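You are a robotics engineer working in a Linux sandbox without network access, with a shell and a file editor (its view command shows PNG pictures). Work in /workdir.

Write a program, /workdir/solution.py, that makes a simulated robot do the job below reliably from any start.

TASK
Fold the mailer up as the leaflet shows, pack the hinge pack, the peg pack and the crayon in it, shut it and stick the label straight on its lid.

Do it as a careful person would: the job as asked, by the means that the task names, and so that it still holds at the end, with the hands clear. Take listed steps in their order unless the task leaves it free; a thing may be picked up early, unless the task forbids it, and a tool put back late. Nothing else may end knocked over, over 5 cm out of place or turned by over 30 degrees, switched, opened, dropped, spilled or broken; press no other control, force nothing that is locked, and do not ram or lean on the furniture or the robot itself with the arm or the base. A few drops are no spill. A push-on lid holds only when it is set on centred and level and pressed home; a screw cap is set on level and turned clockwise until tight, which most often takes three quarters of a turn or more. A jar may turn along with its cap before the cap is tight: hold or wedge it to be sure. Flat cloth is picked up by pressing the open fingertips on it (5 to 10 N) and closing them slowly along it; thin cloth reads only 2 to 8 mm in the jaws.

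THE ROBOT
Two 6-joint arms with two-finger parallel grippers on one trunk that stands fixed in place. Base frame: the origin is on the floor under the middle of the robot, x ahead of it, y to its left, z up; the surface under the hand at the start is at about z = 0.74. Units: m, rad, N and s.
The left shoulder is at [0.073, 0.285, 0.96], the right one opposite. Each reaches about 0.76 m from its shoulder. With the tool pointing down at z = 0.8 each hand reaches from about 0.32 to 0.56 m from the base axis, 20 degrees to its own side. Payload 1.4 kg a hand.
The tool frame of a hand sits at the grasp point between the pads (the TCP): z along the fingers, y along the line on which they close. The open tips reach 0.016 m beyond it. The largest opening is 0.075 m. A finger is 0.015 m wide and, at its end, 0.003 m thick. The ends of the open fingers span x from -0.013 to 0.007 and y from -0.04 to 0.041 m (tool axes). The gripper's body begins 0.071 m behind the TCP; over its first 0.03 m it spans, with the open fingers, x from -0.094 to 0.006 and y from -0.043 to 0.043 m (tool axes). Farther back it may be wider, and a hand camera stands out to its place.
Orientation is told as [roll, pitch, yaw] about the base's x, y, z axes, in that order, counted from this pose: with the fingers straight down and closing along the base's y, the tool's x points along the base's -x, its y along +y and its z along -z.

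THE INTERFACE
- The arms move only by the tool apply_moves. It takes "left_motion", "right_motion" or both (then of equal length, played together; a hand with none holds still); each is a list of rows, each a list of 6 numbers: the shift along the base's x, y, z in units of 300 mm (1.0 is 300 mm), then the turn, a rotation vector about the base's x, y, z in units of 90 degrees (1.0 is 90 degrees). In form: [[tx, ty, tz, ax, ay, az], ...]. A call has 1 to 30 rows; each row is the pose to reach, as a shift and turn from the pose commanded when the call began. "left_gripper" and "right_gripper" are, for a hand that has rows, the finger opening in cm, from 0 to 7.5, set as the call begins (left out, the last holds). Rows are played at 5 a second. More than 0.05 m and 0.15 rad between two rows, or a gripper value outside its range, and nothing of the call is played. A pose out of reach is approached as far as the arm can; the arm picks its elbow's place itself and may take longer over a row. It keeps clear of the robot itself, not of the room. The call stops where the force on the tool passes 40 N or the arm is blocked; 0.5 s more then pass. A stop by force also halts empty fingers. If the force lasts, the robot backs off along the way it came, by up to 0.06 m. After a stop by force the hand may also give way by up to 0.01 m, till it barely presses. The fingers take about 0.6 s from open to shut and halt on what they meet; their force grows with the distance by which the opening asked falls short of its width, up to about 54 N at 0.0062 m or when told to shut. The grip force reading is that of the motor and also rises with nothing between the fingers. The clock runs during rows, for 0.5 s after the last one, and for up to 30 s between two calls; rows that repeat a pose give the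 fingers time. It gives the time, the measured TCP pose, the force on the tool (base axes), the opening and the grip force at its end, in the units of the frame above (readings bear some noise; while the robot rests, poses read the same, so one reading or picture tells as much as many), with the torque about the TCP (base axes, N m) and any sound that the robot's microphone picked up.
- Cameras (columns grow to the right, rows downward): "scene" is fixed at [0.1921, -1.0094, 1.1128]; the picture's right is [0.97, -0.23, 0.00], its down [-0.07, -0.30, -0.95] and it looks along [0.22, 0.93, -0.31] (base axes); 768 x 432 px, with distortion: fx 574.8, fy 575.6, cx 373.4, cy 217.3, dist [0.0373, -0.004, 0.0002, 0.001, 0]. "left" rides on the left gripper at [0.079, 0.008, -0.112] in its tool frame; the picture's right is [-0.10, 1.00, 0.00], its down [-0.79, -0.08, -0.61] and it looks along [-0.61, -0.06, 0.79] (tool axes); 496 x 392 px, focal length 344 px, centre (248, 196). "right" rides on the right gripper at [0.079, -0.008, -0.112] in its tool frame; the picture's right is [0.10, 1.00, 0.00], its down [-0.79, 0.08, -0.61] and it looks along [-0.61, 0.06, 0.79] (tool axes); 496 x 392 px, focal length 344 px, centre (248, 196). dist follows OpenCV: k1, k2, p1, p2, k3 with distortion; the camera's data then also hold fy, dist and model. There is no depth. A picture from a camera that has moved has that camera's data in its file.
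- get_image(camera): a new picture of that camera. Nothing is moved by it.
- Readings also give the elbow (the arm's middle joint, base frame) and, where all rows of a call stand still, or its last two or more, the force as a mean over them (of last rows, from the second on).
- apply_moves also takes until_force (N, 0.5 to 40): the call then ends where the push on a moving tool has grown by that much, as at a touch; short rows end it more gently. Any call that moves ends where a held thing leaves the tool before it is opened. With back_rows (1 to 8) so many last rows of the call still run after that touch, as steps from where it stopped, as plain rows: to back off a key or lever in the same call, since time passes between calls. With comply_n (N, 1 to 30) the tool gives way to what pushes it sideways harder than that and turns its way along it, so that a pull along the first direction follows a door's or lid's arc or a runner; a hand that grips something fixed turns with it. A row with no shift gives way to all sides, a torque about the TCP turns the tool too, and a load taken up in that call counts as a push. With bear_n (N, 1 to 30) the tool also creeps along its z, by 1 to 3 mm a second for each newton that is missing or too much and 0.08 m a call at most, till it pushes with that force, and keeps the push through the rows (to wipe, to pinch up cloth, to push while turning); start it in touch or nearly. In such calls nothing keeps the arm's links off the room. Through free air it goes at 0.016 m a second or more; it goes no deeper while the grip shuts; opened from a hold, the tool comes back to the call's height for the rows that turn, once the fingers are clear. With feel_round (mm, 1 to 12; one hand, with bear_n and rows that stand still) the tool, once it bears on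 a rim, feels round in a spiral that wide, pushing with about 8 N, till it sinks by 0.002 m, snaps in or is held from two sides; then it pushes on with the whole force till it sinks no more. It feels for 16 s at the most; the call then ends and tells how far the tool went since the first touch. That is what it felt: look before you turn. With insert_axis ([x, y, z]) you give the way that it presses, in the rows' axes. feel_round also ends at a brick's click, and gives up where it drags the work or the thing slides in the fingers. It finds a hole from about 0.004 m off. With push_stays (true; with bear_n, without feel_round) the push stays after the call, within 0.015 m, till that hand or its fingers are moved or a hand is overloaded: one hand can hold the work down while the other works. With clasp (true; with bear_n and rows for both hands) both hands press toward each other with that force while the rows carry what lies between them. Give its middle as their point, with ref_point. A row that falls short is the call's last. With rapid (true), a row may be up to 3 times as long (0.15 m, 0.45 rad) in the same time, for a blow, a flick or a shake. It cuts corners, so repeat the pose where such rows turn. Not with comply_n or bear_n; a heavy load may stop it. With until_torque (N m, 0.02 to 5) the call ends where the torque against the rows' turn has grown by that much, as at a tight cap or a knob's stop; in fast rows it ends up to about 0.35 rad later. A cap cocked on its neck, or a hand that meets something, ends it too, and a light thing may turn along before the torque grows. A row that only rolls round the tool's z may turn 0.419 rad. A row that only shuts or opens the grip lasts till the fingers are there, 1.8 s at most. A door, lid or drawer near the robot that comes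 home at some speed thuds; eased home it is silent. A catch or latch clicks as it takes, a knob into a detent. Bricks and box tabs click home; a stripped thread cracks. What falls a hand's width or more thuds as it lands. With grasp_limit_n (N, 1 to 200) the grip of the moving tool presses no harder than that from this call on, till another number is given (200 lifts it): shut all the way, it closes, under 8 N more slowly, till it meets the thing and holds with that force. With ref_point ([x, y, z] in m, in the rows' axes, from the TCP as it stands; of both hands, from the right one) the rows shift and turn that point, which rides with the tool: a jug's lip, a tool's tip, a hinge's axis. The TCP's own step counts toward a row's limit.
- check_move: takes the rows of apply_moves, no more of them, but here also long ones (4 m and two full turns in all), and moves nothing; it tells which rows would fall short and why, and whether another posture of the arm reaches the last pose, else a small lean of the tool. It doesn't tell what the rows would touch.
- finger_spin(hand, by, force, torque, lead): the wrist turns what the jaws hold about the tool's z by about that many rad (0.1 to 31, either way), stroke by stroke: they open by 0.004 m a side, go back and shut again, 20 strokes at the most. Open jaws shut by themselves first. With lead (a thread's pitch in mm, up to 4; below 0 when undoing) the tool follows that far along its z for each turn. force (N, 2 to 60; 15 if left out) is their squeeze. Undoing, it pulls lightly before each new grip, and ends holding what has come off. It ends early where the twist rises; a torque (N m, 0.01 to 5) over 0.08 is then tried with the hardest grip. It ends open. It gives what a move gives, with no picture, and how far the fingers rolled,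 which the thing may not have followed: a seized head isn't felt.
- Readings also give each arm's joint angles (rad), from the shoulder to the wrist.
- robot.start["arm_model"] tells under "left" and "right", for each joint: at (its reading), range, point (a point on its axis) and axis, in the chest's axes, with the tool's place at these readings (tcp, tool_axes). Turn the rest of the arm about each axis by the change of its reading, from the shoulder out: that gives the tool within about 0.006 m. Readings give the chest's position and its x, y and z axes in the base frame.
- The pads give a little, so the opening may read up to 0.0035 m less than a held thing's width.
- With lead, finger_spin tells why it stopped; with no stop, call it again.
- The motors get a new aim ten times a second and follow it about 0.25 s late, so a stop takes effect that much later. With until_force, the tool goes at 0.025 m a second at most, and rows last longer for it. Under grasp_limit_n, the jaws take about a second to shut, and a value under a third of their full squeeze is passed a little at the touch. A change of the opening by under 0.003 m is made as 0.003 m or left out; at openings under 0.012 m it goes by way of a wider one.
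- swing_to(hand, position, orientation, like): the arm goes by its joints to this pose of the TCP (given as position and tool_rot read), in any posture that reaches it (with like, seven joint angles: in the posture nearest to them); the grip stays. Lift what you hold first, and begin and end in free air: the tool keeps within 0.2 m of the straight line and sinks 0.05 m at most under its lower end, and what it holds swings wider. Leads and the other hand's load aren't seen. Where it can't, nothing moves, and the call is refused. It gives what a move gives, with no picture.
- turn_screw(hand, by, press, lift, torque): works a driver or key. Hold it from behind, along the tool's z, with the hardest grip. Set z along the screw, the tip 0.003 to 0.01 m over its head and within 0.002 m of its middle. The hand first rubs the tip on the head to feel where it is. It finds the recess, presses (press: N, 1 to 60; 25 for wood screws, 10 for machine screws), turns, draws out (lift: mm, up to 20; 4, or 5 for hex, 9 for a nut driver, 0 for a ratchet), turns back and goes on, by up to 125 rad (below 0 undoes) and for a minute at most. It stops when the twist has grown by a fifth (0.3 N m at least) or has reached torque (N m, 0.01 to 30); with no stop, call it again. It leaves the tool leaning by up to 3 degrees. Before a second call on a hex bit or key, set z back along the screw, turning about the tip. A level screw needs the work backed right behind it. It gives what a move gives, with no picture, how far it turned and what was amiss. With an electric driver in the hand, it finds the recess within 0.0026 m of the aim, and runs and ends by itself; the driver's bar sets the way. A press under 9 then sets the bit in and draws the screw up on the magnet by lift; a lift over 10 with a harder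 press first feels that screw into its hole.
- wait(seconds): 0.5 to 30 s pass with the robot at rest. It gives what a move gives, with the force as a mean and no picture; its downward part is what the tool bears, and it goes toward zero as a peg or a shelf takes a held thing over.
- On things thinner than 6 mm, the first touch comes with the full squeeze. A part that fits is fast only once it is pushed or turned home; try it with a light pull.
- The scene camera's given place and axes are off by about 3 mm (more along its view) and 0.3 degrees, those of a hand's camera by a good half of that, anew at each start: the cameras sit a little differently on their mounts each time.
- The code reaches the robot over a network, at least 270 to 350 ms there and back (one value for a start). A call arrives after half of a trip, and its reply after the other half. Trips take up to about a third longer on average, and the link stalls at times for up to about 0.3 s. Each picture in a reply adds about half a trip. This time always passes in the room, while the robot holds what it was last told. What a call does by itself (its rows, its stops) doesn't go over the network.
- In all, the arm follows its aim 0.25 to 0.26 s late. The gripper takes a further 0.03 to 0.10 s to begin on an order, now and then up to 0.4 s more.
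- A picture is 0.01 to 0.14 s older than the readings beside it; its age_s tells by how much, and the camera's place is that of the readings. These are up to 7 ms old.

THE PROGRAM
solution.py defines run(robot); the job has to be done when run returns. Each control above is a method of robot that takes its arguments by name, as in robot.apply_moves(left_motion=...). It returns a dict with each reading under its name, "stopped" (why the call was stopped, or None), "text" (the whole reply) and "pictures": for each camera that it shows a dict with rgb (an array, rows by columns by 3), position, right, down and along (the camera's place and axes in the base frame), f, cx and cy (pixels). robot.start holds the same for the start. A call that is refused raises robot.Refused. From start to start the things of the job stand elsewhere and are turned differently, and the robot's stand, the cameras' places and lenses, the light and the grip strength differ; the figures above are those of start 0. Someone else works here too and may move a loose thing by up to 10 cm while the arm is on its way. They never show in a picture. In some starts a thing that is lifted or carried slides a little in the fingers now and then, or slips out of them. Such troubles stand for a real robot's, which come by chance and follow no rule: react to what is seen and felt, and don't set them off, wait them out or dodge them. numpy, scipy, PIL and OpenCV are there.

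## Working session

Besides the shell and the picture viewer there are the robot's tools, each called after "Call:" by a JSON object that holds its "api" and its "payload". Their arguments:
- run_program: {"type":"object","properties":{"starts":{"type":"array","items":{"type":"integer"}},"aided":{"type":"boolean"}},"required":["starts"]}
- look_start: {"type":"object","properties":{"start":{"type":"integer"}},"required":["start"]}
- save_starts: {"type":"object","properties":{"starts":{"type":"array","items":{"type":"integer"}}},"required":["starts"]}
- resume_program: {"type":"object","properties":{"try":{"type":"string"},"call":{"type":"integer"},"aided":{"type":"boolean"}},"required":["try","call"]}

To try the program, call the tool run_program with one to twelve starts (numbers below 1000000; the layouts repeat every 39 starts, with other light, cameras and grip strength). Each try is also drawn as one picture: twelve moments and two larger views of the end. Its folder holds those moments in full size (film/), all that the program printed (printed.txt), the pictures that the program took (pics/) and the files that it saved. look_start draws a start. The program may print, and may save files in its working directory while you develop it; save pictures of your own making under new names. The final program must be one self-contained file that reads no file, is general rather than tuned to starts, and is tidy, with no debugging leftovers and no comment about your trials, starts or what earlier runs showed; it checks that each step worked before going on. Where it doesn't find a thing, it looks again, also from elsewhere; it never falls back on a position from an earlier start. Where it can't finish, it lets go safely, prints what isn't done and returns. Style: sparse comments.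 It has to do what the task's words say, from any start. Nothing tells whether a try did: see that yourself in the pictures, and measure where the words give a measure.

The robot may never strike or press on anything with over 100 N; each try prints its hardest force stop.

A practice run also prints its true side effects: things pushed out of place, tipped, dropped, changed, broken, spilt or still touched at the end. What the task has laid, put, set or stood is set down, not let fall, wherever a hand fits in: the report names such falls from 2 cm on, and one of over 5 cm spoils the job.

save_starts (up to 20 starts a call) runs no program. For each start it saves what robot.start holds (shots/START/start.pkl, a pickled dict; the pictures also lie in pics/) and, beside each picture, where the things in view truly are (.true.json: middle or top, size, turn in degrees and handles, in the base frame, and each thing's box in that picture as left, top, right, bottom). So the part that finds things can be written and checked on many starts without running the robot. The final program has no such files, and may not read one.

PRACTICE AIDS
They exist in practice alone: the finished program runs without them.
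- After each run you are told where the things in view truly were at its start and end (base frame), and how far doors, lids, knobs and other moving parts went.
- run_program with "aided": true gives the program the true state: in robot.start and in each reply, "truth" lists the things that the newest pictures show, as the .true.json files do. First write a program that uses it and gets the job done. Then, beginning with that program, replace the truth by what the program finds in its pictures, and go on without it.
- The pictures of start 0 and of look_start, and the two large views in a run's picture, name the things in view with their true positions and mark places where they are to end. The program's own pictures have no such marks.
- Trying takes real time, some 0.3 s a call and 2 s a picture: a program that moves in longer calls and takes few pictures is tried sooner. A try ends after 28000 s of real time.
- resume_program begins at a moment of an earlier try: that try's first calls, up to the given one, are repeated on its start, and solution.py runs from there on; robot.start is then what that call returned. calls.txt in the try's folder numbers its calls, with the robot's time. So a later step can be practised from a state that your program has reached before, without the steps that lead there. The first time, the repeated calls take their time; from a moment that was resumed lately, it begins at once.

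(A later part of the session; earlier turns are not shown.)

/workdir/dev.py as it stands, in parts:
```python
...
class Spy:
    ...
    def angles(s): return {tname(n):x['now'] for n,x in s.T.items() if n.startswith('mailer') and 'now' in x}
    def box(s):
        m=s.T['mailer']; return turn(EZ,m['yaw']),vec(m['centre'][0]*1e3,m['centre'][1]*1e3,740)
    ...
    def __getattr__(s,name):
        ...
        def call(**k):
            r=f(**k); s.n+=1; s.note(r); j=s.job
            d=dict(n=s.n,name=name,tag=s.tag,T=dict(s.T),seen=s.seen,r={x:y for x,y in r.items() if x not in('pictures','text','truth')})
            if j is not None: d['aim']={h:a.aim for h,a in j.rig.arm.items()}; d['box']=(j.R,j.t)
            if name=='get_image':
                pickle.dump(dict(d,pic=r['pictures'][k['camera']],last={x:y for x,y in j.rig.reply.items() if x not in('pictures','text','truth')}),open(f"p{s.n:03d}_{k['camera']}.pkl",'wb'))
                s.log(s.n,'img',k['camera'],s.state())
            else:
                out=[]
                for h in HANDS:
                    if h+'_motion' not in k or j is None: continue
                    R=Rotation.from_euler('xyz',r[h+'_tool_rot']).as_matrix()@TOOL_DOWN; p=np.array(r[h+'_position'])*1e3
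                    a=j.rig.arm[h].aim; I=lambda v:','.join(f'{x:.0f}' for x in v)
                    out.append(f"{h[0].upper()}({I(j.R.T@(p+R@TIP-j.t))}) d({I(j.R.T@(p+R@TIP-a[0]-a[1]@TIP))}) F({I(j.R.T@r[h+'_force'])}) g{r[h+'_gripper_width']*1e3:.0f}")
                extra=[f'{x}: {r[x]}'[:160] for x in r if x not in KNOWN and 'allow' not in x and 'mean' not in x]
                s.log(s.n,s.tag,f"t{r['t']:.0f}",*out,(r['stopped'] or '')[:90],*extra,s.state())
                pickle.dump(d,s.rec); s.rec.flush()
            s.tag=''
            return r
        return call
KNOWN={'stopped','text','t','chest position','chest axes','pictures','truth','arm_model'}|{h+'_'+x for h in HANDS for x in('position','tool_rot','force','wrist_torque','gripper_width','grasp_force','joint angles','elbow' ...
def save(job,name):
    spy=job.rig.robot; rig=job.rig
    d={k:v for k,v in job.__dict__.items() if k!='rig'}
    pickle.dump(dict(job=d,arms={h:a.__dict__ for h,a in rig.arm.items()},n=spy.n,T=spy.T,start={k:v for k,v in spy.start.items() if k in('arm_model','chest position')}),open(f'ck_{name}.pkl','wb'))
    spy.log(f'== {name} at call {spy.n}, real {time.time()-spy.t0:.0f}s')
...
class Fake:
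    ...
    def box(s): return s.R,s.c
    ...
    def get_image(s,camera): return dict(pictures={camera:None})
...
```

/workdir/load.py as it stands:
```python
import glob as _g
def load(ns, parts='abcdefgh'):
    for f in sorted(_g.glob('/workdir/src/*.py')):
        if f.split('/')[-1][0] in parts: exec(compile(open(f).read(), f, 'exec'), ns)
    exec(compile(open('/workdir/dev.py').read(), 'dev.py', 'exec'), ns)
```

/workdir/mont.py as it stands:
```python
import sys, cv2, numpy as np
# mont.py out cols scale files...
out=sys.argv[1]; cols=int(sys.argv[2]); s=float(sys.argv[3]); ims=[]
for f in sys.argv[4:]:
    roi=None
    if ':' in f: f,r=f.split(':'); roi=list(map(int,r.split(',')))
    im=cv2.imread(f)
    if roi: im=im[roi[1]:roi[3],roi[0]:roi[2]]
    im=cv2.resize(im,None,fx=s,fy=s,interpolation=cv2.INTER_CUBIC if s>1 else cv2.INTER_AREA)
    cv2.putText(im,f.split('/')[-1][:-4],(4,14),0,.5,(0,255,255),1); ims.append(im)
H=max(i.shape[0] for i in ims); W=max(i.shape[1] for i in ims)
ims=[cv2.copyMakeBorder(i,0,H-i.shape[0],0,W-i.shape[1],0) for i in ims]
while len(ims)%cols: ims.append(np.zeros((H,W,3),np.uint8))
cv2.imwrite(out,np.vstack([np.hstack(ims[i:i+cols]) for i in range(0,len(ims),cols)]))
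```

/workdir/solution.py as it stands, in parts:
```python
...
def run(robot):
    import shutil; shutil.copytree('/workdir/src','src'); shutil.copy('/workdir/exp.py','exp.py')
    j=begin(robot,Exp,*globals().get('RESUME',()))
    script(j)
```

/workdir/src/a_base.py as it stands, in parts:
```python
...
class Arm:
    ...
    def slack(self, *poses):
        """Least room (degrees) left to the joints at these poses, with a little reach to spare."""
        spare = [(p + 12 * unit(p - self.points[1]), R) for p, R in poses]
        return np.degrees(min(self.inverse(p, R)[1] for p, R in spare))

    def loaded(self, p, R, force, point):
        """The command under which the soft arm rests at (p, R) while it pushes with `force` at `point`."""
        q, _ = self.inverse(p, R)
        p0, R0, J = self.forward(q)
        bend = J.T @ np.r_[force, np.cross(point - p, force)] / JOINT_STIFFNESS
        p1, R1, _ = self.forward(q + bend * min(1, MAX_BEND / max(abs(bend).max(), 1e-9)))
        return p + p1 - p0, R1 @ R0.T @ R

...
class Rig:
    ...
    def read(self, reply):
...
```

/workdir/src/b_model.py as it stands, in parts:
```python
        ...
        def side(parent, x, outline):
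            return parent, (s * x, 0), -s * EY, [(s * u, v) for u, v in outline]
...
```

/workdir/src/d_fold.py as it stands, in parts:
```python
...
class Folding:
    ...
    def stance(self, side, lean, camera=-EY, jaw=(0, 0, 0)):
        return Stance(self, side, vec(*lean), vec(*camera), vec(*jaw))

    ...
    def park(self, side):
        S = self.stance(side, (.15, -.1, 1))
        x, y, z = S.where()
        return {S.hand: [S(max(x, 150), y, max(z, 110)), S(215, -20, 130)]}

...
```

View /workdir/v/a.png

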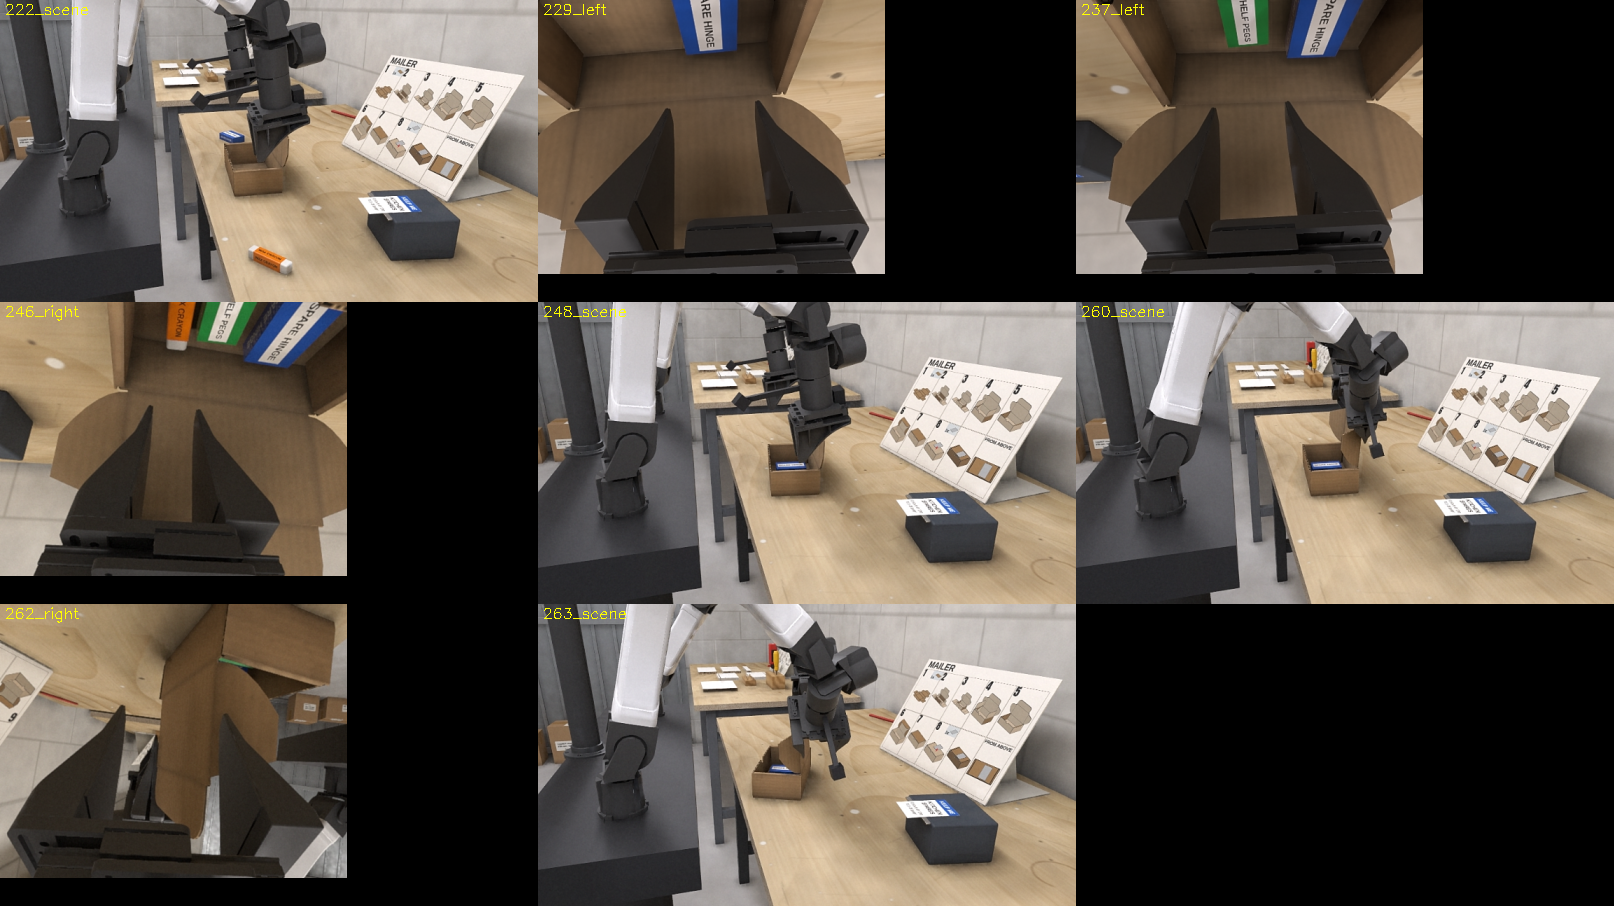

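```bash
cd /workdir
cat > src/e_shut.py <<'E'


class Shutting(Folding):
    """Places on the lid are told as (x, along it from its hinge, out from its inner face)."""

    @staticmethod
    def lid_axes(angle):
        return np.column_stack([EX, (0, -sin(angle), cos(angle)), (0, -cos(angle), -sin(angle))])

    def on_lid(self, side, angle, lean, opening, place, force=(0, 0, 0)):
        """(stance, place, force) for the finger that is on the lid's inner side."""
        A = self.lid_axes(angle)
        return self.stance(side, A @ lean, EX, A @ EZ * opening / 2), vec(0, BASE_Y + 1, 59.5) + A @ place, A @ force

    def against(self, steps, tag, grip=None, **options):
        """One hand pushes while the other, at its anchor, pushes back."""
        hand = steps[0][0].hand
        other = HANDS[hand == 'left']
        own = [S(*place, force) for S, place, force in steps]
        back = [self.rig.arm[other].loaded(*self.anchor, -S.axes @ force - 3 * EZ, S.origin + S.axes @ place)
                for S, place, force in steps]
        return self.go(tag, None if grip is None else {hand: grip}, **{hand: own, other: back}, **options)

    def pliers(self, side, opening, x, gap, force=(0, 0, 0), angle=0):
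        return self.on_lid(side, angle, (1.3, 1, 0), opening, (x, 58, gap), force)

    def hold_lid(self, side):
        S, place, _ = self.pliers(side, 0, 62, 0)
        self.run(S, S(*place + vec(95, 0, 50)), 'beside', grip=40, grasp_limit_n=200)
        self.run(S, S(*place), 'around', step=20, rest=1)
        self.run(S, S.arm.aim, 'pinch', grip=0)
        self.anchor = S(*place)

    def wing(self, side):
        """Sweeps a wing forward with one finger, then squeezes it flat on the lid, and holds on."""
        def at(a, opening=50, reach=32):
            normal = vec(-sin(a), 0, cos(a))
            x, _, gap = vec(LID_X + reach * cos(a), 0, reach * sin(a)) - 3 * normal
            return self.pliers(side, opening, x, gap, normal * 160 / reach)

        self.against([self.pliers(side, 50, 165, 0), self.pliers(side, 50, 160, -20), self.pliers(side, 50, 122, -18)],
                     'behind', grip=50, step=25)
        self.against([at(a) for a in (10, 30, 55, 80, 105, 130, 145)], 'sweep', step=10)
        self.against([self.pliers(side, 26, 60, 22, (-1.5, 0, -1))], 'close', grip=26, step=8)
        self.against([self.pliers(side, 6, 60, 4.5)], 'close', grip=0, step=8)
        S, place, _ = self.pliers(side, 6, 60, 4.5)
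        return S(*place)

    def leave_wing(self, side, angle=0):
        self.against([self.pliers(side, 34, 66, 27, (-2, 0, 0), angle), self.pliers(side, 34, 90, 27, (0, 0, 0), angle),
                      self.pliers(side, 34, 150, 20, (0, 0, 0), angle)], 'leave', grip=34, step=14)

    def wings(self):
        self.hold_lid(-1)
        self.anchor = self.wing(1)
        S, place, _ = self.pliers(-1, 0, 165, 0)
        self.run(S, [S.arm.aim] * 2 + [S(*place)], 'off', grip=50)
        self.anchor = self.wing(-1)
        self.leave_wing(1)
E
cat > exp.py <<'E'
class Exp(Shutting): pass
RESUME=('040_start25','packed')
def script(j):
    r=j.rig.robot
    j.wings(); r.get_image(camera='right')
    save(j,'pliers')
E
sed -i "s/KNOWN={'stopped',/KNOWN={'stopped','stops so far',/; s/if x not in KNOWN and/if x not in KNOWN and not x.startswith('stopped') and/" dev.py
```

```text
(no output)
```

Call:
{"api": "resume_program", "payload": {"try": "040_start25", "call": 202, "aided": true}}

```text
start 25: the program ran to its end; ended at 492 s after 14 calls; force stops 0; side effects: sp box lid is still touched; sp box left dust is still touched; picture: runs/041_start25/film.png
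truly, at the start (base frame, m): mailer middle [0.401, -0.025, 0.741], turned -102.0 degrees; hinge pack middle [0.4, 0.317, 0.75], turned -66.0 degrees; mailer inside top [0.405, -0.026, 0.743], turned -102.0 degrees; peg pack middle [0.509, 0.283, 0.749], turned 38.0 degrees; crayon middle [0.332, -0.349, 0.749], turned -53.0 degrees; label middle [0.552, -0.335, 0.815], turned -100.0 degrees; mailer right wall top middle [0.368, -0.182, 0.741], turned to 0.0 degrees (shut 90.0, open 0.0); mailer right inner wall middle [0.361, -0.213, 0.741], turned to 0.0 degrees (shut 90.0, open 0.0); mailer left front ear middle [0.346, 0.108, 0.741], turned to -0.0 degrees (shut 90.0, open 0.0); mailer right outer wall middle [0.375, -0.15, 0.741], turned to -0.0 degrees (shut 90.0, open 0.0); mailer right back ear middle [0.456, -0.158, 0.741], turned to 0.0 degrees (shut 90.0, open 0.0); mailer right front ear middle [0.297, -0.124, 0.741], turned to -0.0 degrees (shut 90.0, open 0.0); mailer left outer wall middle [0.428, 0.099, 0.741], turned to -0.0 degrees (shut 90.0, open 0.0); mailer left wall top middle [0.435, 0.131, 0.741], turned to 0.0 degrees (shut 90.0, open 0.0); mailer front wall middle [0.32, -0.008, 0.741], turned to 0.0 degrees (shut 90.0, open 0.0); mailer left inner wall middle [0.441, 0.162, 0.741], turned to 0.0 degrees (shut 90.0, open 0.0)
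truly, at the end (base frame, m): mailer middle [0.399, 0.008, 0.741], turned -98.0 degrees; hinge pack middle [0.403, 0.044, 0.753], turned -7.0 degrees; mailer inside top [0.403, 0.008, 0.743], turned -98.0 degrees; peg pack middle [0.392, -0.01, 0.752], turned -4.0 degrees; label middle [0.552, -0.335, 0.815], turned -100.0 degrees; mailer left lid wing middle [0.455, 0.067, 0.852], turned to 172.0 degrees (shut 90.0, open 0.0); mailer lid middle [0.449, 0.001, 0.852], turned to 2.3 degrees (shut 90.0, open 0.0); mailer right lid wing middle [0.418, -0.077, 0.851], turned to 103.4 degrees (shut 90.0, open 0.0); mailer left wall top middle [0.412, 0.103, 0.799], turned to 93.5 degrees (shut 90.0, open 0.0); mailer tuck flap middle [0.446, 0.002, 0.93], turned to -0.7 degrees (shut 90.0, open 0.0); mailer right wall top middle [0.386, -0.086, 0.799], turned to 91.9 degrees (shut 90.0, open 0.0); mailer left inner wall middle [0.411, 0.099, 0.771], turned to 85.8 degrees (shut 90.0, open 0.0); mailer left outer wall middle [0.412, 0.106, 0.771], turned to 89.5 degrees (shut 90.0, open 0.0); mailer back wall middle [0.452, 0.001, 0.771], turned to 90.7 degrees (shut 90.0, open 0.0); mailer right outer wall middle [0.386, -0.089, 0.771], turned to 89.5 degrees (shut 90.0, open 0.0); mailer left front ear middle [0.382, 0.107, 0.769], turned to 89.5 degrees (shut 90.0, open 0.0)
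truly, parts that move: mailer right wall top turns from 90 (shut) to 0 (open) degrees: 0 at the start, 0 to 92 on the way, 91.9 at the end; mailer right inner wall turns from 90 (shut) to 0 (open) degrees: 0 at the start, 0 to 87.4 on the way, 87.4 at the end; mailer left front ear turns from 90 (shut) to 0 (open) degrees: -0 at the start, -0 to 89.5 on the way, 89.5 at the end; mailer right outer wall turns from 90 (shut) to 0 (open) degrees: -0 at the start, -0 to 89.5 on the way, 89.5 at the end; mailer right back ear turns from 90 (shut) to 0 (open) degrees: 0 at the start, 0 to 0 on the way, 0 at the end; mailer right front ear turns from 90 (shut) to 0 (open) degrees: -0 at the start, -0 to -0 on the way, -0 at the end; mailer left outer wall turns from 90 (shut) to 0 (open) degrees: -0 at the start, -0 to 89.5 on the way, 89.5 at the end; mailer left wall top turns from 90 (shut) to 0 (open) degrees: 0 at the start, 0 to 93.6 on the way, 93.5 at the end
```

```bash
cd /workdir && ./lg 041
```

```text
/workdir/runs/041_start25
203 beside t461 L(-155,54,168) d(2,-1,0) F(1,-1,-1) g39  M396,13,-99 F?=89 B?=89
204 around t464 L(-62,55,118) d(-0,-1,1) F(0,1,-0) g39  M396,13,-99 F=89 B=89
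205 pinch t465 L(-63,55,118) d(-1,-0,1) F(-1,-1,-0) g2  M396,13,-99 F=89 B=90 L=2
206 behind t469 L(-63,54,117) d(8,6,18) F(-1,-0,3) g2 R(121,97,123) d(-1,-1,6) F(1,-2,0) g50  M396,13,-99 F?=89 B=90 L=2
207 sweep t474 L(-55,51,117) d(-4,25,17) F(-0,3,4) g2 R(60,70,130) d(5,-13,-4) F(2,-4,0) g50  M396,7,-99 F?=89 B=90 L=2 wR=172
208 close t475 L(-56,54,117) d(5,10,15) F(1,-0,3) g2 R(56,49,124) d(1,-3,0) F(0,0,-1) g26  M397,6,-99 F?=89 B=90 L=2 wR=160
209 close t477 L(-58,55,117) d(11,6,16) F(1,-2,1) g2 R(58,50,124) d(-2,-4,6) F(2,-3,1) g8  M396,7,-100 F?=89 B=90 L=3 wR=172
210 off t479 L(-165,54,117) d(-0,-1,-0) F(1,-3,-1) g50  M397,7,-100 F?=89 B=90 L=3 wR=172
211 behind t481 L(-123,96,112) d(-1,-2,-5) F(-1,1,0) g50 R(59,50,123) d(-14,7,26) F(-0,-0,5) g8  M397,7,-100 F?=89 B=90 L=3 wR=172
212 sweep t485 L(-56,66,124) d(-2,-13,-6) F(-1,-2,-2) g51 R(53,48,122) d(-3,30,23) F(3,-0,6) g8  M400,10,-100 F?=89 wL=157 B=91 L=4 wR=172
213 close t487 L(-57,47,118) d(-2,-3,-4) F(-1,2,-0) g26 R(54,51,123) d(-10,11,22) F(-1,1,4) g8  M402,11,-101 F?=89 wL=147 B=91 L=4 wR=172
214 close t489 L(-59,53,117) d(1,-1,-0) F(-1,-2,-1) g6 R(55,50,123) d(-16,5,23) F(-1,0,3) g8  M399,11,-99 F?=89 wL=172 B=91 L=3 wR=172
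215 leave t492 L(-60,53,116) d(10,4,16) F(-1,-1,4) g6 R(149,52,118) d(-1,-0,0) F(-1,1,-0) g34  M399,8,-98 F?=89 wL=172 B=91 L=2 wR=103
216 img right M399,8,-98 F?=89 wL=172 B=91 L=2 wR=103
== pliers at call 216, real 110s
```

```bash
cd /workdir && cat >> src/e_shut.py <<'E'

    def tuck(self, angle=35):
        """The left hand leans the lid forward; the right folds the tuck flap and takes that corner between its tips."""
        def at(a, opening=46, reach=30, moment=240):
            normal = vec(0, -sin(a), cos(a))
            place = vec(42, 104.7 + reach * cos(a), reach * sin(a)) - 3 * normal
            return self.corner(angle, opening, place, normal * moment / reach)

        path = [self.pliers(-1, 6, 60, 4.5, angle=a) for a in np.linspace(0, angle, 6)[1:]]
        self.run(path[0][0], [S(*place, -7 * EZ) for S, place, _ in path], 'lean', step=12, rest=1)
        self.anchor = path[-1][0](*path[-1][1])
        self.against([self.corner(angle, 46, place) for place in ((130, 140, -25), (42, 170, -35), (42, 137, -14))],
                     'behind', grip=46, step=25)
        self.against([at(a) for a in (10, 30, 55, 80, 100, 115)], 'sweep', step=10)
        self.against([at(122, 31, moment=0)], 'close', grip=31, step=10)
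        S, place, _ = at(122, 31, moment=0)
        self.anchor = S(*place)
        self.leave_wing(-1, angle)
        path = [self.corner(a, 31, (42, 91.5, 27)) for a in np.linspace(angle, 72, 6)[1:]]
        self.run(S, [S(*place, -3 * EZ) for S, place, _ in path], 'lower', step=10, rest=2)

    def corner(self, angle, opening, place, force=(0, 0, 0), back=30):
        A = self.lid_axes(angle)
        S = self.stance(1, A @ vec(0, cos(back), -sin(back)) + .4 * EX, EX, A @ vec(0, sin(back), cos(back)) * opening / 2)
        return S, vec(0, BASE_Y + 1, 59.5) + A @ place, A @ force

    def press_lid(self):
        def at(angle, back, opening, force):
            S, place, _ = self.corner(angle, -opening, (42, 78, -1.5), back=back)
            return S(*place, -force * EZ)

        S = self.stance(1, EZ)
        self.run(S, at(73, 48, 44, 3), 'open', grip=44, step=10, rest=1)
        self.run(S, at(77, 60, 58, 4), 'open', grip=58, step=10, rest=1)
        for a, force in ((83, 5), (88, 6), (90, 10), (90, 16)):
            self.run(S, at(a, a - 15, 58, force), 'press', step=8, rest=1)
        self.run(S, at(90, 75, 58, 0), 'ease', step=10, rest=1)
        self.run(S, at(84, 69, 58, 0), 'ease', step=10, rest=1)
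        self.run(S, at(60, 45, 58, 0), 'ease', step=10, rest=1)
E
cat > exp.py <<'E'
class Exp(Shutting): pass
RESUME=('041_start25','pliers')
def script(j):
    r=j.rig.robot
    j.tuck(); r.get_image(camera='scene'); save(j,'corner')
    j.press_lid(); r.get_image(camera='scene')
E
python3 - <<'E'
from load import load; load(globals())
f=Fake(25,(396,13,-99)); j=Shutting(f); j.R,j.t=f.box()
f.angles.update({'front':90,'back':89,'lid':35,('wing',1):100,**{(n,s):90 for n in('outer','top','inner','front ear','back ear') for s in(-1,1)}})
Arm.loaded=lambda s,p,R,F,pt:(p,R)
f.check=False; j.go(**j.park(-1),**j.park(1)); j.wings(); f.check=True; j.tuck(); f.angles.update(lid=80,tuck=100);j.press_lid()
E
```

```text
1  t2 l:21 r:19 
2 beside t6 l:12 
3 around t8 l:17 
4 pinch t9 l:36 
5 behind t13 l:36 r:37 
6 sweep t16 l:36 r:39 
7 close t18 l:36 r:44 
8 close t19 l:36 r:44 
9 off t21 l:17 
10 behind t22 l:12 r:44 
11 sweep t26 l:22 r:44 
12 close t27 l:36 r:44 
13 close t28 l:36 r:44 
14 leave t31 l:36 r:38 
15 lean t33 l:37 l.tip-/L=-1 l.fin-/L=-1 l.fin-/T=-1 l.fin-/wL=-1 l.tip-/wL=6 l.tip+/L=-1 l.tip+/wL=6 l.fin+/L=-1 l.fin+/T=-1 l.fin+/wL=-1 l.body/T=6
16 behind t36 l:40 r:28 l.tip-/L=1 l.tip-/wL=6 l.fin-/L=1 l.fin-/T=2 l.fin-/wL=1 l.tip+/L=-1 l.tip+/wL=6 l.fin+/L=-1 l.fin+/T=-1 l.fin+/wL=-1 l.body/T=6 r.tip+/T=7
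17 sweep t39 l:40 r:38 l.tip-/L=1 l.tip-/wL=6 l.fin-/L=1 l.fin-/T=2 l.fin-/wL=1 l.tip+/L=-1 l.tip+/wL=6 l.fin+/L=-1 l.fin+/T=-1 l.fin+/wL=-1 l.body/T=6 r.tip+/T=-1 r.fin+/T=-1 r.tip-/L=6 r.body/T=3
18 close t40 l:40 r:51 l.tip-/L=1 l.tip-/wL=6 l.fin-/L=1 l.fin-/T=2 l.fin-/wL=1 l.tip+/L=-1 l.tip+/wL=6 l.fin+/L=-1 l.fin+/T=-1 l.fin+/wL=-1 l.body/T=6 r.tip-/L=-1 r.fin-/L=6 r.fin+/T=-1 r.body/T=1
19 leave t42 l:18 r:51 l.tip+/L=4 l.tip+/wL=4 l.fin+/L=4 l.fin+/T=3 l.fin+/wL=4 r.tip-/L=-1 r.fin-/L=6 r.fin+/T=-1 r.body/T=1
20 lower t45 r:41 r.tip-/L=-1 r.tip-/T=2 r.fin-/L=-1 r.fin-/T=-1 r.fin+/T=1 r.body/T=-1 r.tip+/F=6
21 open t47 r:44 r.tip+/F=-1 r.tip+/T=-1 r.tip-/L=7
22 open t48 r:54 r.tip-/L=1
23 press t50 r:55 r.tip-/L=-1
24 press t51 r:54 r.tip-/L=-1 r.fin-/L=4
25 press t52 r:54 r.tip-/L=-1 r.fin-/L=1
26 press t53 r:54 r.tip-/L=-1 r.fin-/L=1
27 ease t55 r:54 r.tip-/L=-1 r.fin-/L=1
28 ease t56 r:54 r.tip-/L=-1
29 ease t58 r:55 r.tip-/L=-0
```

Call:
{"api": "resume_program", "payload": {"try": "041_start25", "call": 216, "aided": true}}

```text
start 25: the program ran to its end; ended at 527 s after 17 calls; force stops 0; side effects: sp box lid is still touched; picture: runs/042_start25/film.png
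truly, at the start (base frame, m): mailer middle [0.401, -0.025, 0.741], turned -102.0 degrees; hinge pack middle [0.4, 0.317, 0.75], turned -66.0 degrees; mailer inside top [0.405, -0.026, 0.743], turned -102.0 degrees; peg pack middle [0.509, 0.283, 0.749], turned 38.0 degrees; crayon middle [0.332, -0.349, 0.749], turned -53.0 degrees; label middle [0.552, -0.335, 0.815], turned -100.0 degrees; mailer right wall top middle [0.368, -0.182, 0.741], turned to 0.0 degrees (shut 90.0, open 0.0); mailer right inner wall middle [0.361, -0.213, 0.741], turned to 0.0 degrees (shut 90.0, open 0.0); mailer left front ear middle [0.346, 0.108, 0.741], turned to -0.0 degrees (shut 90.0, open 0.0); mailer right outer wall middle [0.375, -0.15, 0.741], turned to -0.0 degrees (shut 90.0, open 0.0); mailer right back ear middle [0.456, -0.158, 0.741], turned to 0.0 degrees (shut 90.0, open 0.0); mailer right front ear middle [0.297, -0.124, 0.741], turned to -0.0 degrees (shut 90.0, open 0.0); mailer left outer wall middle [0.428, 0.099, 0.741], turned to -0.0 degrees (shut 90.0, open 0.0); mailer left wall top middle [0.435, 0.131, 0.741], turned to 0.0 degrees (shut 90.0, open 0.0); mailer front wall middle [0.32, -0.008, 0.741], turned to 0.0 degrees (shut 90.0, open 0.0); mailer left inner wall middle [0.441, 0.162, 0.741], turned to 0.0 degrees (shut 90.0, open 0.0)
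truly, at the end (base frame, m): mailer middle [0.366, 0.008, 0.741], turned -107.0 degrees; hinge pack middle [0.374, 0.043, 0.753], turned -16.0 degrees; peg pack middle [0.355, -0.01, 0.752], turned -12.0 degrees; label middle [0.552, -0.335, 0.815], turned -100.0 degrees; mailer lid middle [0.368, 0.008, 0.814], turned to 73.0 degrees (shut 90.0, open 0.0); mailer tuck flap middle [0.296, 0.029, 0.836], turned to -1.2 degrees (shut 90.0, open 0.0); mailer right lid wing middle [0.339, -0.069, 0.794], turned to 103.1 degrees (shut 90.0, open 0.0); mailer right wall top middle [0.339, -0.083, 0.799], turned to 91.9 degrees (shut 90.0, open 0.0); mailer front wall middle [0.314, 0.024, 0.77], turned to 89.5 degrees (shut 90.0, open 0.0); mailer left wall top middle [0.393, 0.099, 0.799], turned to 93.5 degrees (shut 90.0, open 0.0); mailer right front ear middle [0.309, -0.074, 0.769], turned to 89.5 degrees (shut 90.0, open 0.0); mailer right outer wall middle [0.338, -0.086, 0.771], turned to 89.5 degrees (shut 90.0, open 0.0); mailer back wall middle [0.417, -0.007, 0.771], turned to 91.2 degrees (shut 90.0, open 0.0); mailer left lid wing middle [0.386, 0.088, 0.794], turned to 103.2 degrees (shut 90.0, open 0.0); mailer left outer wall middle [0.394, 0.103, 0.771], turned to 89.5 degrees (shut 90.0, open 0.0); mailer left inner wall middle [0.392, 0.096, 0.771], turned to 85.8 degrees (shut 90.0, open 0.0)
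truly, parts that move: mailer right wall top turns from 90 (shut) to 0 (open) degrees: 0 at the start, 0 to 92 on the way, 91.9 at the end; mailer right inner wall turns from 90 (shut) to 0 (open) degrees: 0 at the start, 0 to 87.4 on the way, 87.4 at the end; mailer left front ear turns from 90 (shut) to 0 (open) degrees: -0 at the start, -0 to 89.5 on the way, 89.5 at the end; mailer right outer wall turns from 90 (shut) to 0 (open) degrees: -0 at the start, -0 to 89.5 on the way, 89.5 at the end; mailer right back ear turns from 90 (shut) to 0 (open) degrees: 0 at the start, 0 to 0 on the way, 0 at the end; mailer right front ear turns from 90 (shut) to 0 (open) degrees: -0 at the start, -0 to 89.5 on the way, 89.5 at the end; mailer left outer wall turns from 90 (shut) to 0 (open) degrees: -0 at the start, -0 to 89.5 on the way, 89.5 at the end; mailer left wall top turns from 90 (shut) to 0 (open) degrees: 0 at the start, 0 to 93.6 on the way, 93.5 at the end
```

```bash
cd /workdir && ./lg 042; python3 mont.py v/a.png 2 1 runs/042_start25/pics/*scene.png
```

```text
/workdir/runs/042_start25
217 lean t494 L(-60,20,98) d(10,27,29) F(-0,2,3) g6  M399,9,-97t1 F?=89 wL=172 B=91 L=36 wR=103
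218 behind t497 L(-62,19,98) d(4,7,8) F(0,1,2) g6 R(40,11,189) d(-2,0,7) F(-1,0,2) g46  M398,13,-97 F=89 wL=172 B=91 L=36 wR=103
219 sweep t502 L(-57,9,99) d(-15,23,5) F(-1,3,0) g6 R(42,13,145) d(-5,-22,22) F(4,-8,9) g46  M387,11,-98 F=90 wL=172 B=91 L=35 wR=103
220 close t504 L(-59,10,99) d(7,-3,8) F(0,-3,3) g6 R(43,7,135) d(1,11,15) F(1,1,1) g31  M385,10,-98 F=90 wL=172 B=91 L=35 wR=103
221 leave t506 L(-149,18,105) d(1,-2,0) F(0,-1,0) g34 R(45,3,121) d(-14,16,17) F(-2,3,2) g31  M380,9,-100 F?=90 wL=103 B=91 L=41 wR=103
222 lower t510 R(43,-25,77) d(-8,10,17) F(-1,1,2) g31  M380,9,-101 F=90 wL=103 B=91 L=80 wR=103
223 img scene M380,9,-101 F=90 wL=103 B=91 L=80 wR=103
== corner at call 223, real 57s
224 open t512 R(46,-40,71) d(-5,8,9) F(1,0,1) g44  M373,8,-103 F=90 wL=103 B=91 L=86 wR=103
225 open t513 R(46,-50,68) d(-9,9,13) F(2,-0,1) g58  M365,8,-107 F=90 wL=103 B=91 L=88 wR=103
226 press t515 R(46,-51,67) d(-12,13,22) F(2,-0,6) g58  M365,8,-107 F=90 wL=103 B=91 L=88 wR=103
227 press t516 R(46,-51,66) d(-15,17,31) F(2,-2,14) g58  M365,8,-107 F=90 wL=103 B=91 L=88 wR=103
228 press t518 R(47,-52,66) d(-28,27,45) F(3,-2,20) g58  M365,8,-107 F=90 wL=103 B=91 L=88 wR=103
229 press t520 R(48,-52,63) d(-47,44,59) F(4,-3,26) g57  M365,8,-107 F=90 wL=103 B=91 L=88 wR=103
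230 ease t523 R(44,-50,67) d(2,1,14) F(5,-3,7) g58  M366,8,-107 F=90 wL=103 B=91 L=88 wR=103
231 ease t524 R(45,-49,68) d(3,1,6) F(1,-1,2) g58  M366,8,-107 F=90 wL=103 B=91 L=88 wR=103
232 ease t526 R(42,-40,93) d(0,-0,1) F(-1,-0,0) g58  M366,8,-107 F=90 wL=103 B=91 L=73 wR=103
233 img scene M366,8,-107 F=90 wL=103 B=91 L=73 wR=103
```

View /workdir/v/a.png

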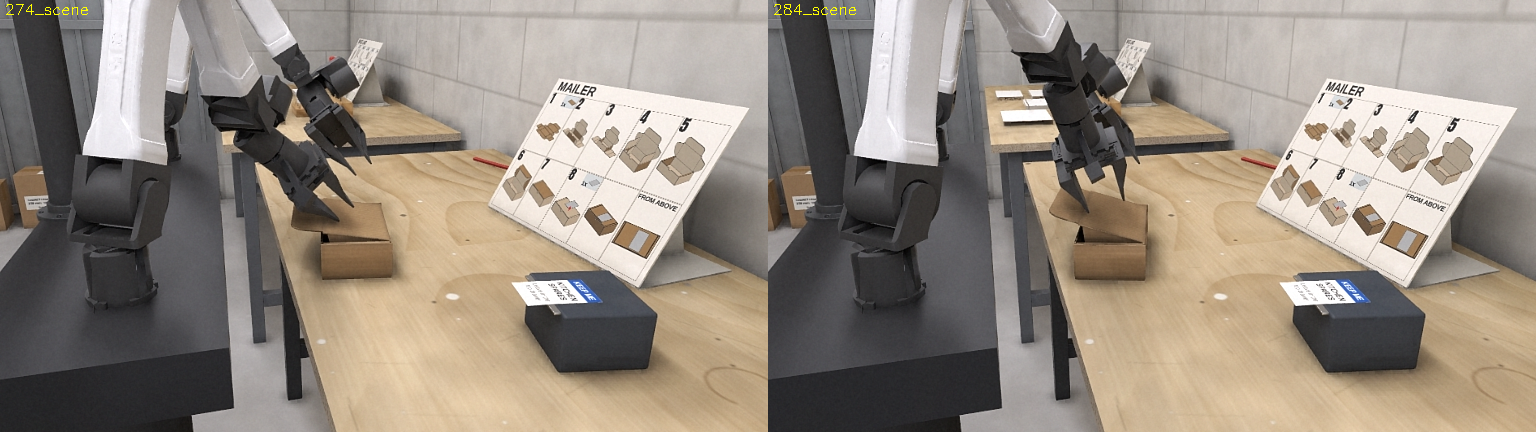

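```bash
cd /workdir && python3 - <<'E'
s=open('src/e_shut.py').read()
s=s.replace("""        self.against([at(a) for a in (10, 30, 55, 80, 100, 115)], 'sweep', step=10)
""","""        for a, reach in ((10, 42), (30, 42), (55, 40), (80, 36), (100, 33), (115, 31)):
            self.against([at(a, 50, reach, 320)], 'sweep', step=10)
""")
s=s.replace("""self.corner(angle, 46, place) for place in ((130, 140, -25), (42, 170, -35), (42, 137, -14))],
                     'behind', grip=46""","""self.corner(angle, 50, place) for place in ((130, 140, -25), (42, 170, -35), (42, 146, -14))],
                     'behind', grip=50""")
open('src/e_shut.py','w').write(s)
E
```

```text
(no output)
```

Call:
{"api": "resume_program", "payload": {"try": "041_start25", "call": 216, "aided": true}}

```text
start 25: the program ran to its end; ended at 532 s after 22 calls; force stops 0; side effects: sp box lid is still touched; picture: runs/043_start25/film.png
truly, at the start (base frame, m): mailer middle [0.401, -0.025, 0.741], turned -102.0 degrees; hinge pack middle [0.4, 0.317, 0.75], turned -66.0 degrees; mailer inside top [0.405, -0.026, 0.743], turned -102.0 degrees; peg pack middle [0.509, 0.283, 0.749], turned 38.0 degrees; crayon middle [0.332, -0.349, 0.749], turned -53.0 degrees; label middle [0.552, -0.335, 0.815], turned -100.0 degrees; mailer right wall top middle [0.368, -0.182, 0.741], turned to 0.0 degrees (shut 90.0, open 0.0); mailer right inner wall middle [0.361, -0.213, 0.741], turned to 0.0 degrees (shut 90.0, open 0.0); mailer left front ear middle [0.346, 0.108, 0.741], turned to -0.0 degrees (shut 90.0, open 0.0); mailer right outer wall middle [0.375, -0.15, 0.741], turned to -0.0 degrees (shut 90.0, open 0.0); mailer right back ear middle [0.456, -0.158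, 0.741], turned to 0.0 degrees (shut 90.0, open 0.0); mailer right front ear middle [0.297, -0.124, 0.741], turned to -0.0 degrees (shut 90.0, open 0.0); mailer left outer wall middle [0.428, 0.099, 0.741], turned to -0.0 degrees (shut 90.0, open 0.0); mailer left wall top middle [0.435, 0.131, 0.741], turned to 0.0 degrees (shut 90.0, open 0.0); mailer front wall middle [0.32, -0.008, 0.741], turned to 0.0 degrees (shut 90.0, open 0.0); mailer left inner wall middle [0.441, 0.162, 0.741], turned to 0.0 degrees (shut 90.0, open 0.0)
truly, at the end (base frame, m): mailer middle [0.317, 0.013, 0.741], turned -116.0 degrees; hinge pack middle [0.335, 0.046, 0.753], turned -25.0 degrees; mailer inside top [0.321, 0.011, 0.743], turned -116.0 degrees; peg pack middle [0.307, -0.006, 0.752], turned -21.0 degrees; crayon middle [0.296, -0.041, 0.752], turned -21.0 degrees; label middle [0.552, -0.335, 0.815], turned -100.0 degrees; mailer lid middle [0.325, 0.009, 0.828], turned to 56.1 degrees (shut 90.0, open 0.0); mailer back wall middle [0.365, -0.011, 0.771], turned to 91.3 degrees (shut 90.0, open 0.0); mailer right lid wing middle [0.279, -0.06, 0.811], turned to 103.1 degrees (shut 90.0, open 0.0); mailer tuck flap middle [0.266, 0.038, 0.87], turned to 0.6 degrees (shut 90.0, open 0.0); mailer right wall top middle [0.276, -0.073, 0.799], turned to 91.9 degrees (shut 90.0, open 0.0); mailer left lid wing middle [0.35, 0.088, 0.811], turned to 103.3 degrees (shut 90.0, open 0.0); mailer left wall top middle [0.359, 0.098, 0.799], turned to 93.5 degrees (shut 90.0, open 0.0); mailer right inner wall middle [0.277, -0.07, 0.771], turned to 87.4 degrees (shut 90.0, open 0.0); mailer right outer wall middle [0.274, -0.076, 0.771], turned to 89.5 degrees (shut 90.0, open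 0.0); mailer front wall middle [0.268, 0.036, 0.77], turned to 89.5 degrees (shut 90.0, open 0.0)
truly, parts that move: mailer right wall top turns from 90 (shut) to 0 (open) degrees: 0 at the start, 0 to 91.9 on the way, 91.9 at the end; mailer right inner wall turns from 90 (shut) to 0 (open) degrees: 0 at the start, 0 to 87.4 on the way, 87.4 at the end; mailer left front ear turns from 90 (shut) to 0 (open) degrees: -0 at the start, -0 to 89.5 on the way, 89.5 at the end; mailer right outer wall turns from 90 (shut) to 0 (open) degrees: -0 at the start, -0 to 89.5 on the way, 89.5 at the end; mailer right back ear turns from 90 (shut) to 0 (open) degrees: 0 at the start, 0 to 0 on the way, 0 at the end; mailer right front ear turns from 90 (shut) to 0 (open) degrees: -0 at the start, -0 to -0 on the way, -0 at the end; mailer left outer wall turns from 90 (shut) to 0 (open) degrees: -0 at the start, -0 to 89.5 on the way, 89.5 at the end; mailer left wall top turns from 90 (shut) to 0 (open) degrees: 0 at the start, 0 to 93.5 on the way, 93.5 at the end
```

```bash
cd /workdir && ./lg 043; python3 mont.py v/a.png 2 1 runs/043_start25/pics/*scene.png
```

```text
/workdir/runs/043_start25
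217 lean t494 L(-60,20,98) d(10,27,29) F(1,2,3) g6  M399,9,-97t1 F?=89 wL=172 B=91 L=36 wR=103
218 behind t497 L(-62,20,98) d(4,7,8) F(1,1,1) g6 R(41,9,195) d(-1,1,5) F(-0,-0,0) g50  M397,12,-97 F=89 wL=172 B=91 L=36 wR=103
219 sweep t500 L(-66,20,100) d(4,-26,-28) F(-0,-2,1) g6 R(44,-10,180) d(-11,33,24) F(-0,5,7) g49  M398,16,-96 F=90 wL=172 B=91 L=35 wR=103 T=8
220 sweep t501 L(-66,20,100) d(-5,-21,-32) F(-1,-2,-2) g6 R(42,-8,176) d(-15,35,34) F(1,5,10) g49  M398,17,-96 F=90 wL=172 B=91 L=35 wR=103 T=8
221 sweep t502 L(-63,17,100) d(-13,-12,-31) F(0,-3,0) g6 R(37,2,164) d(-21,32,39) F(-1,2,7) g49  M395,16,-97 F=90 wL=172 B=91 L=35 wR=103 T=7
222 sweep t504 L(-57,9,100) d(-16,-2,-22) F(-2,-1,0) g6 R(39,13,147) d(-16,16,32) F(1,-0,10) g50  M386,12,-98 F=90 wL=172 B=91 L=34 wR=103
223 sweep t506 L(-56,8,100) d(-20,16,-9) F(-3,3,0) g6 R(39,15,146) d(-13,-10,30) F(5,-6,11) g50  M386,12,-98 F=90 wL=172 B=91 L=34 wR=103
224 sweep t507 L(-39,-6,102) d(-4,16,6) F(-2,2,2) g6 R(50,42,123) d(2,-5,-1) F(1,-1,1) g50  M363,-6,-102t2 F?=90 wL=172 B=91 L=34 wR=103
225 close t509 L(-51,4,100) d(15,-9,9) F(2,-6,5) g6 R(41,8,124) d(-1,12,4) F(1,2,-0) g31  M375,2,-100t1 F?=90 wL=172 B=91 L=34 wR=103
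226 leave t512 L(-150,19,106) d(0,-1,0) F(1,-0,-0) g34 R(50,-2,116) d(-9,11,12) F(-0,1,1) g31  M353,4,-107 F?=90 wL=103 B=91 L=26 wR=103
227 lower t515 R(39,-24,83) d(-12,11,23) F(-1,0,3) g31  M340,7,-109 F=90 wL=103 B=91 L=62 wR=103
228 img scene M340,7,-109 F=90 wL=103 B=91 L=62 wR=103
== corner at call 228, real 72s
229 open t517 R(40,-31,82) d(-12,16,20) F(1,1,3) g43  M329,10,-112 F=90 wL=103 B=91 L=65 wR=103
230 open t519 R(38,-38,79) d(-16,22,23) F(0,2,4) g58  M319,13,-115 F=90 wL=103 B=91 L=72 wR=103
231 press t520 R(38,-41,69) d(-19,23,24) F(0,1,3) g58  M318,13,-115 F=90 wL=103 B=91 L=84 wR=103
232 press t522 R(39,-41,66) d(-22,26,31) F(1,0,10) g58  M318,13,-116 F=90 wL=103 B=91 L=88 wR=103
233 press t524 R(39,-42,66) d(-35,37,45) F(3,0,17) g58  M318,13,-116 F=90 wL=103 B=91 L=88 wR=103
234 press t525 R(41,-42,65) d(-54,55,60) F(3,0,22) g58  M318,13,-116 F=90 wL=103 B=91 L=88 wR=103
235 ease t528 R(38,-41,68) d(-4,10,14) F(-0,-1,3) g58  M318,13,-116 F=90 wL=103 B=91 L=88 wR=103
236 ease t530 R(38,-41,70) d(-4,10,8) F(0,1,2) g58  M318,13,-116 F=90 wL=103 B=91 L=85 wR=103
237 ease t531 R(42,-39,93) d(-0,1,1) F(0,1,-0) g58  M317,13,-116 F=90 wL=103 B=91 L=56 wR=103
238 img scene M317,13,-116 F=90 wL=103 B=91 L=56 wR=103
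```

```bash
cd /workdir && python3 - <<'E'
from load import load; load(globals())
for c in ((396,13,-99),(370,0,-90),(340,0,-90),(420,0,-90),(370,0,-81)):
  f=Fake(25,c); j=Shutting(f); j.R,j.t=f.box(); print(c)
  for name,lean,cam in (('52 out',(1.3,1,0),EX),('70 out',(2.7,1,0),EX),('78 out',(4.7,1,0),EX),('35 in',(.7,1,0),-EX),('50 in',(1.2,1,0),-EX),('62 in',(1.9,1,0),-EX)):
    o=[]
    for side in(-1,1):
      for L in(0,35):
        A=j.lid_axes(L); S=j.stance(side,A@lean,cam)
        o.append([round(S.arm.slack(S(*vec(0,55,59.5)+A@p))) for p in((60,58,4),(122,58,-40),(165,58,0))])
    print('  ',name,o)
E
```

```text
(396, 13, -99)
   52 out [[36, 19, 18], [40, 27, 15], [44, 39, 38], [31, 33, 21]]
   70 out [[18, 9, -2], [20, 10, -16], [29, 22, 20], [27, 31, 22]]
   78 out [[10, -10, -20], [11, -15, -50], [23, 14, 11], [14, 22, 15]]
   35 in [[23, 21, 24], [23, 33, 42], [-3, 10, 16], [-1, 10, 15]]
   50 in [[27, 20, 19], [27, 34, 31], [-5, 11, 20], [1, 12, 20]]
   62 in [[26, 14, 10], [25, 21, 20], [-10, 9, 21], [0, 12, 22]]
(370, 0, -90)
   52 out [[40, 36, 34], [29, 36, 27], [40, 36, 34], [29, 36, 27]]
   70 out [[22, 19, 18], [29, 22, 17], [22, 19, 18], [29, 22, 17]]
   78 out [[15, 10, 7], [22, 12, -1], [15, 10, 7], [22, 12, -1]]
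   35 in [[9, 21, 29], [9, 21, 29], [9, 21, 29], [9, 21, 29]]
   50 in [[10, 25, 35], [12, 25, 35], [10, 25, 35], [12, 25, 35]]
   62 in [[8, 26, 26], [12, 26, 22], [8, 26, 26], [12, 26, 22]]
(340, 0, -90)
   52 out [[40, 37, 34], [23, 29, 20], [40, 37, 34], [23, 29, 20]]
   70 out [[23, 19, 18], [22, 22, 16], [23, 19, 18], [22, 22, 16]]
   78 out [[16, 10, 5], [18, 12, -4], [16, 10, 5], [18, 12, -4]]
   35 in [[7, 21, 29], [7, 20, 23], [7, 21, 29], [7, 20, 23]]
   50 in [[9, 25, 36], [10, 25, 30], [8, 25, 36], [10, 25, 30]]
   62 in [[6, 26, 27], [10, 26, 22], [6, 26, 27], [10, 26, 22]]
(420, 0, -90)
   52 out [[39, 36, 33], [41, 41, 33], [39, 36, 33], [41, 41, 33]]
   70 out [[22, 19, 18], [30, 21, 17], [22, 19, 18], [30, 21, 17]]
   78 out [[14, 10, 9], [20, 11, 4], [14, 10, 9], [20, 11, 4]]
   35 in [[11, 22, 29], [12, 22, 29], [11, 22, 29], [12, 22, 29]]
   50 in [[12, 26, 35], [14, 26, 35], [12, 26, 35], [14, 26, 35]]
   62 in [[10, 26, 26], [14, 26, 22], [10, 26, 26], [14, 26, 22]]
(370, 0, -81)
   52 out [[44, 39, 37], [24, 27, 15], [37, 28, 21], [36, 31, 19]]
   70 out [[29, 21, 19], [21, 25, 17], [19, 19, 2], [23, 16, -9]]
   78 out [[22, 13, 10], [9, 20, 13], [10, 5, -16], [13, -3, -43]]
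   35 in [[-2, 12, 19], [-1, 11, 18], [20, 29, 30], [19, 30, 39]]
   50 in [[-3, 14, 24], [2, 14, 22], [23, 29, 27], [23, 35, 31]]
   62 in [[-8, 13, 26], [1, 15, 26], [25, 26, 20], [25, 22, 20]]
```

```bash
cd /workdir
python3 - <<'E'
s=open('src/e_shut.py').read()
s=s.replace("return self.on_lid(side, angle, (1.3, 1, 0), opening, (x, 58, gap), force)","return self.on_lid(side, angle, (np.interp(x, (66, 120), (2.5, 1.3)), 1, 0), opening, (x, 50, gap), force)")
s=s.replace("self.pliers(side, 26, 60, 22, (-1.5, 0, -1))","self.pliers(side, 26, 65, 20, (-1.5, 0, -1))").replace("6, 60, 4.5","6, 66, 4.5")
s=s.replace("(10, 30, 55, 80, 105, 130, 145)]","(10, 30, 55, 80, 105, 132)]").replace("normal * 160 / reach","normal * 140 / reach")
s=s.replace("self.pliers(side, 34, 66, 27,","self.pliers(side, 34, 70, 27,")
open('src/e_shut.py','w').write(s)
E
cat > exp.py <<'E'
class Exp(Shutting): pass
RESUME=('040_start25','packed')
def script(j):
    r=j.rig.robot
    j.wings(); r.get_image(camera='right')
    save(j,'pliers')
    j.tuck(); r.get_image(camera='scene'); save(j,'corner')
    j.press_lid(); r.get_image(camera='scene')
E
```

```text
(no output)
```

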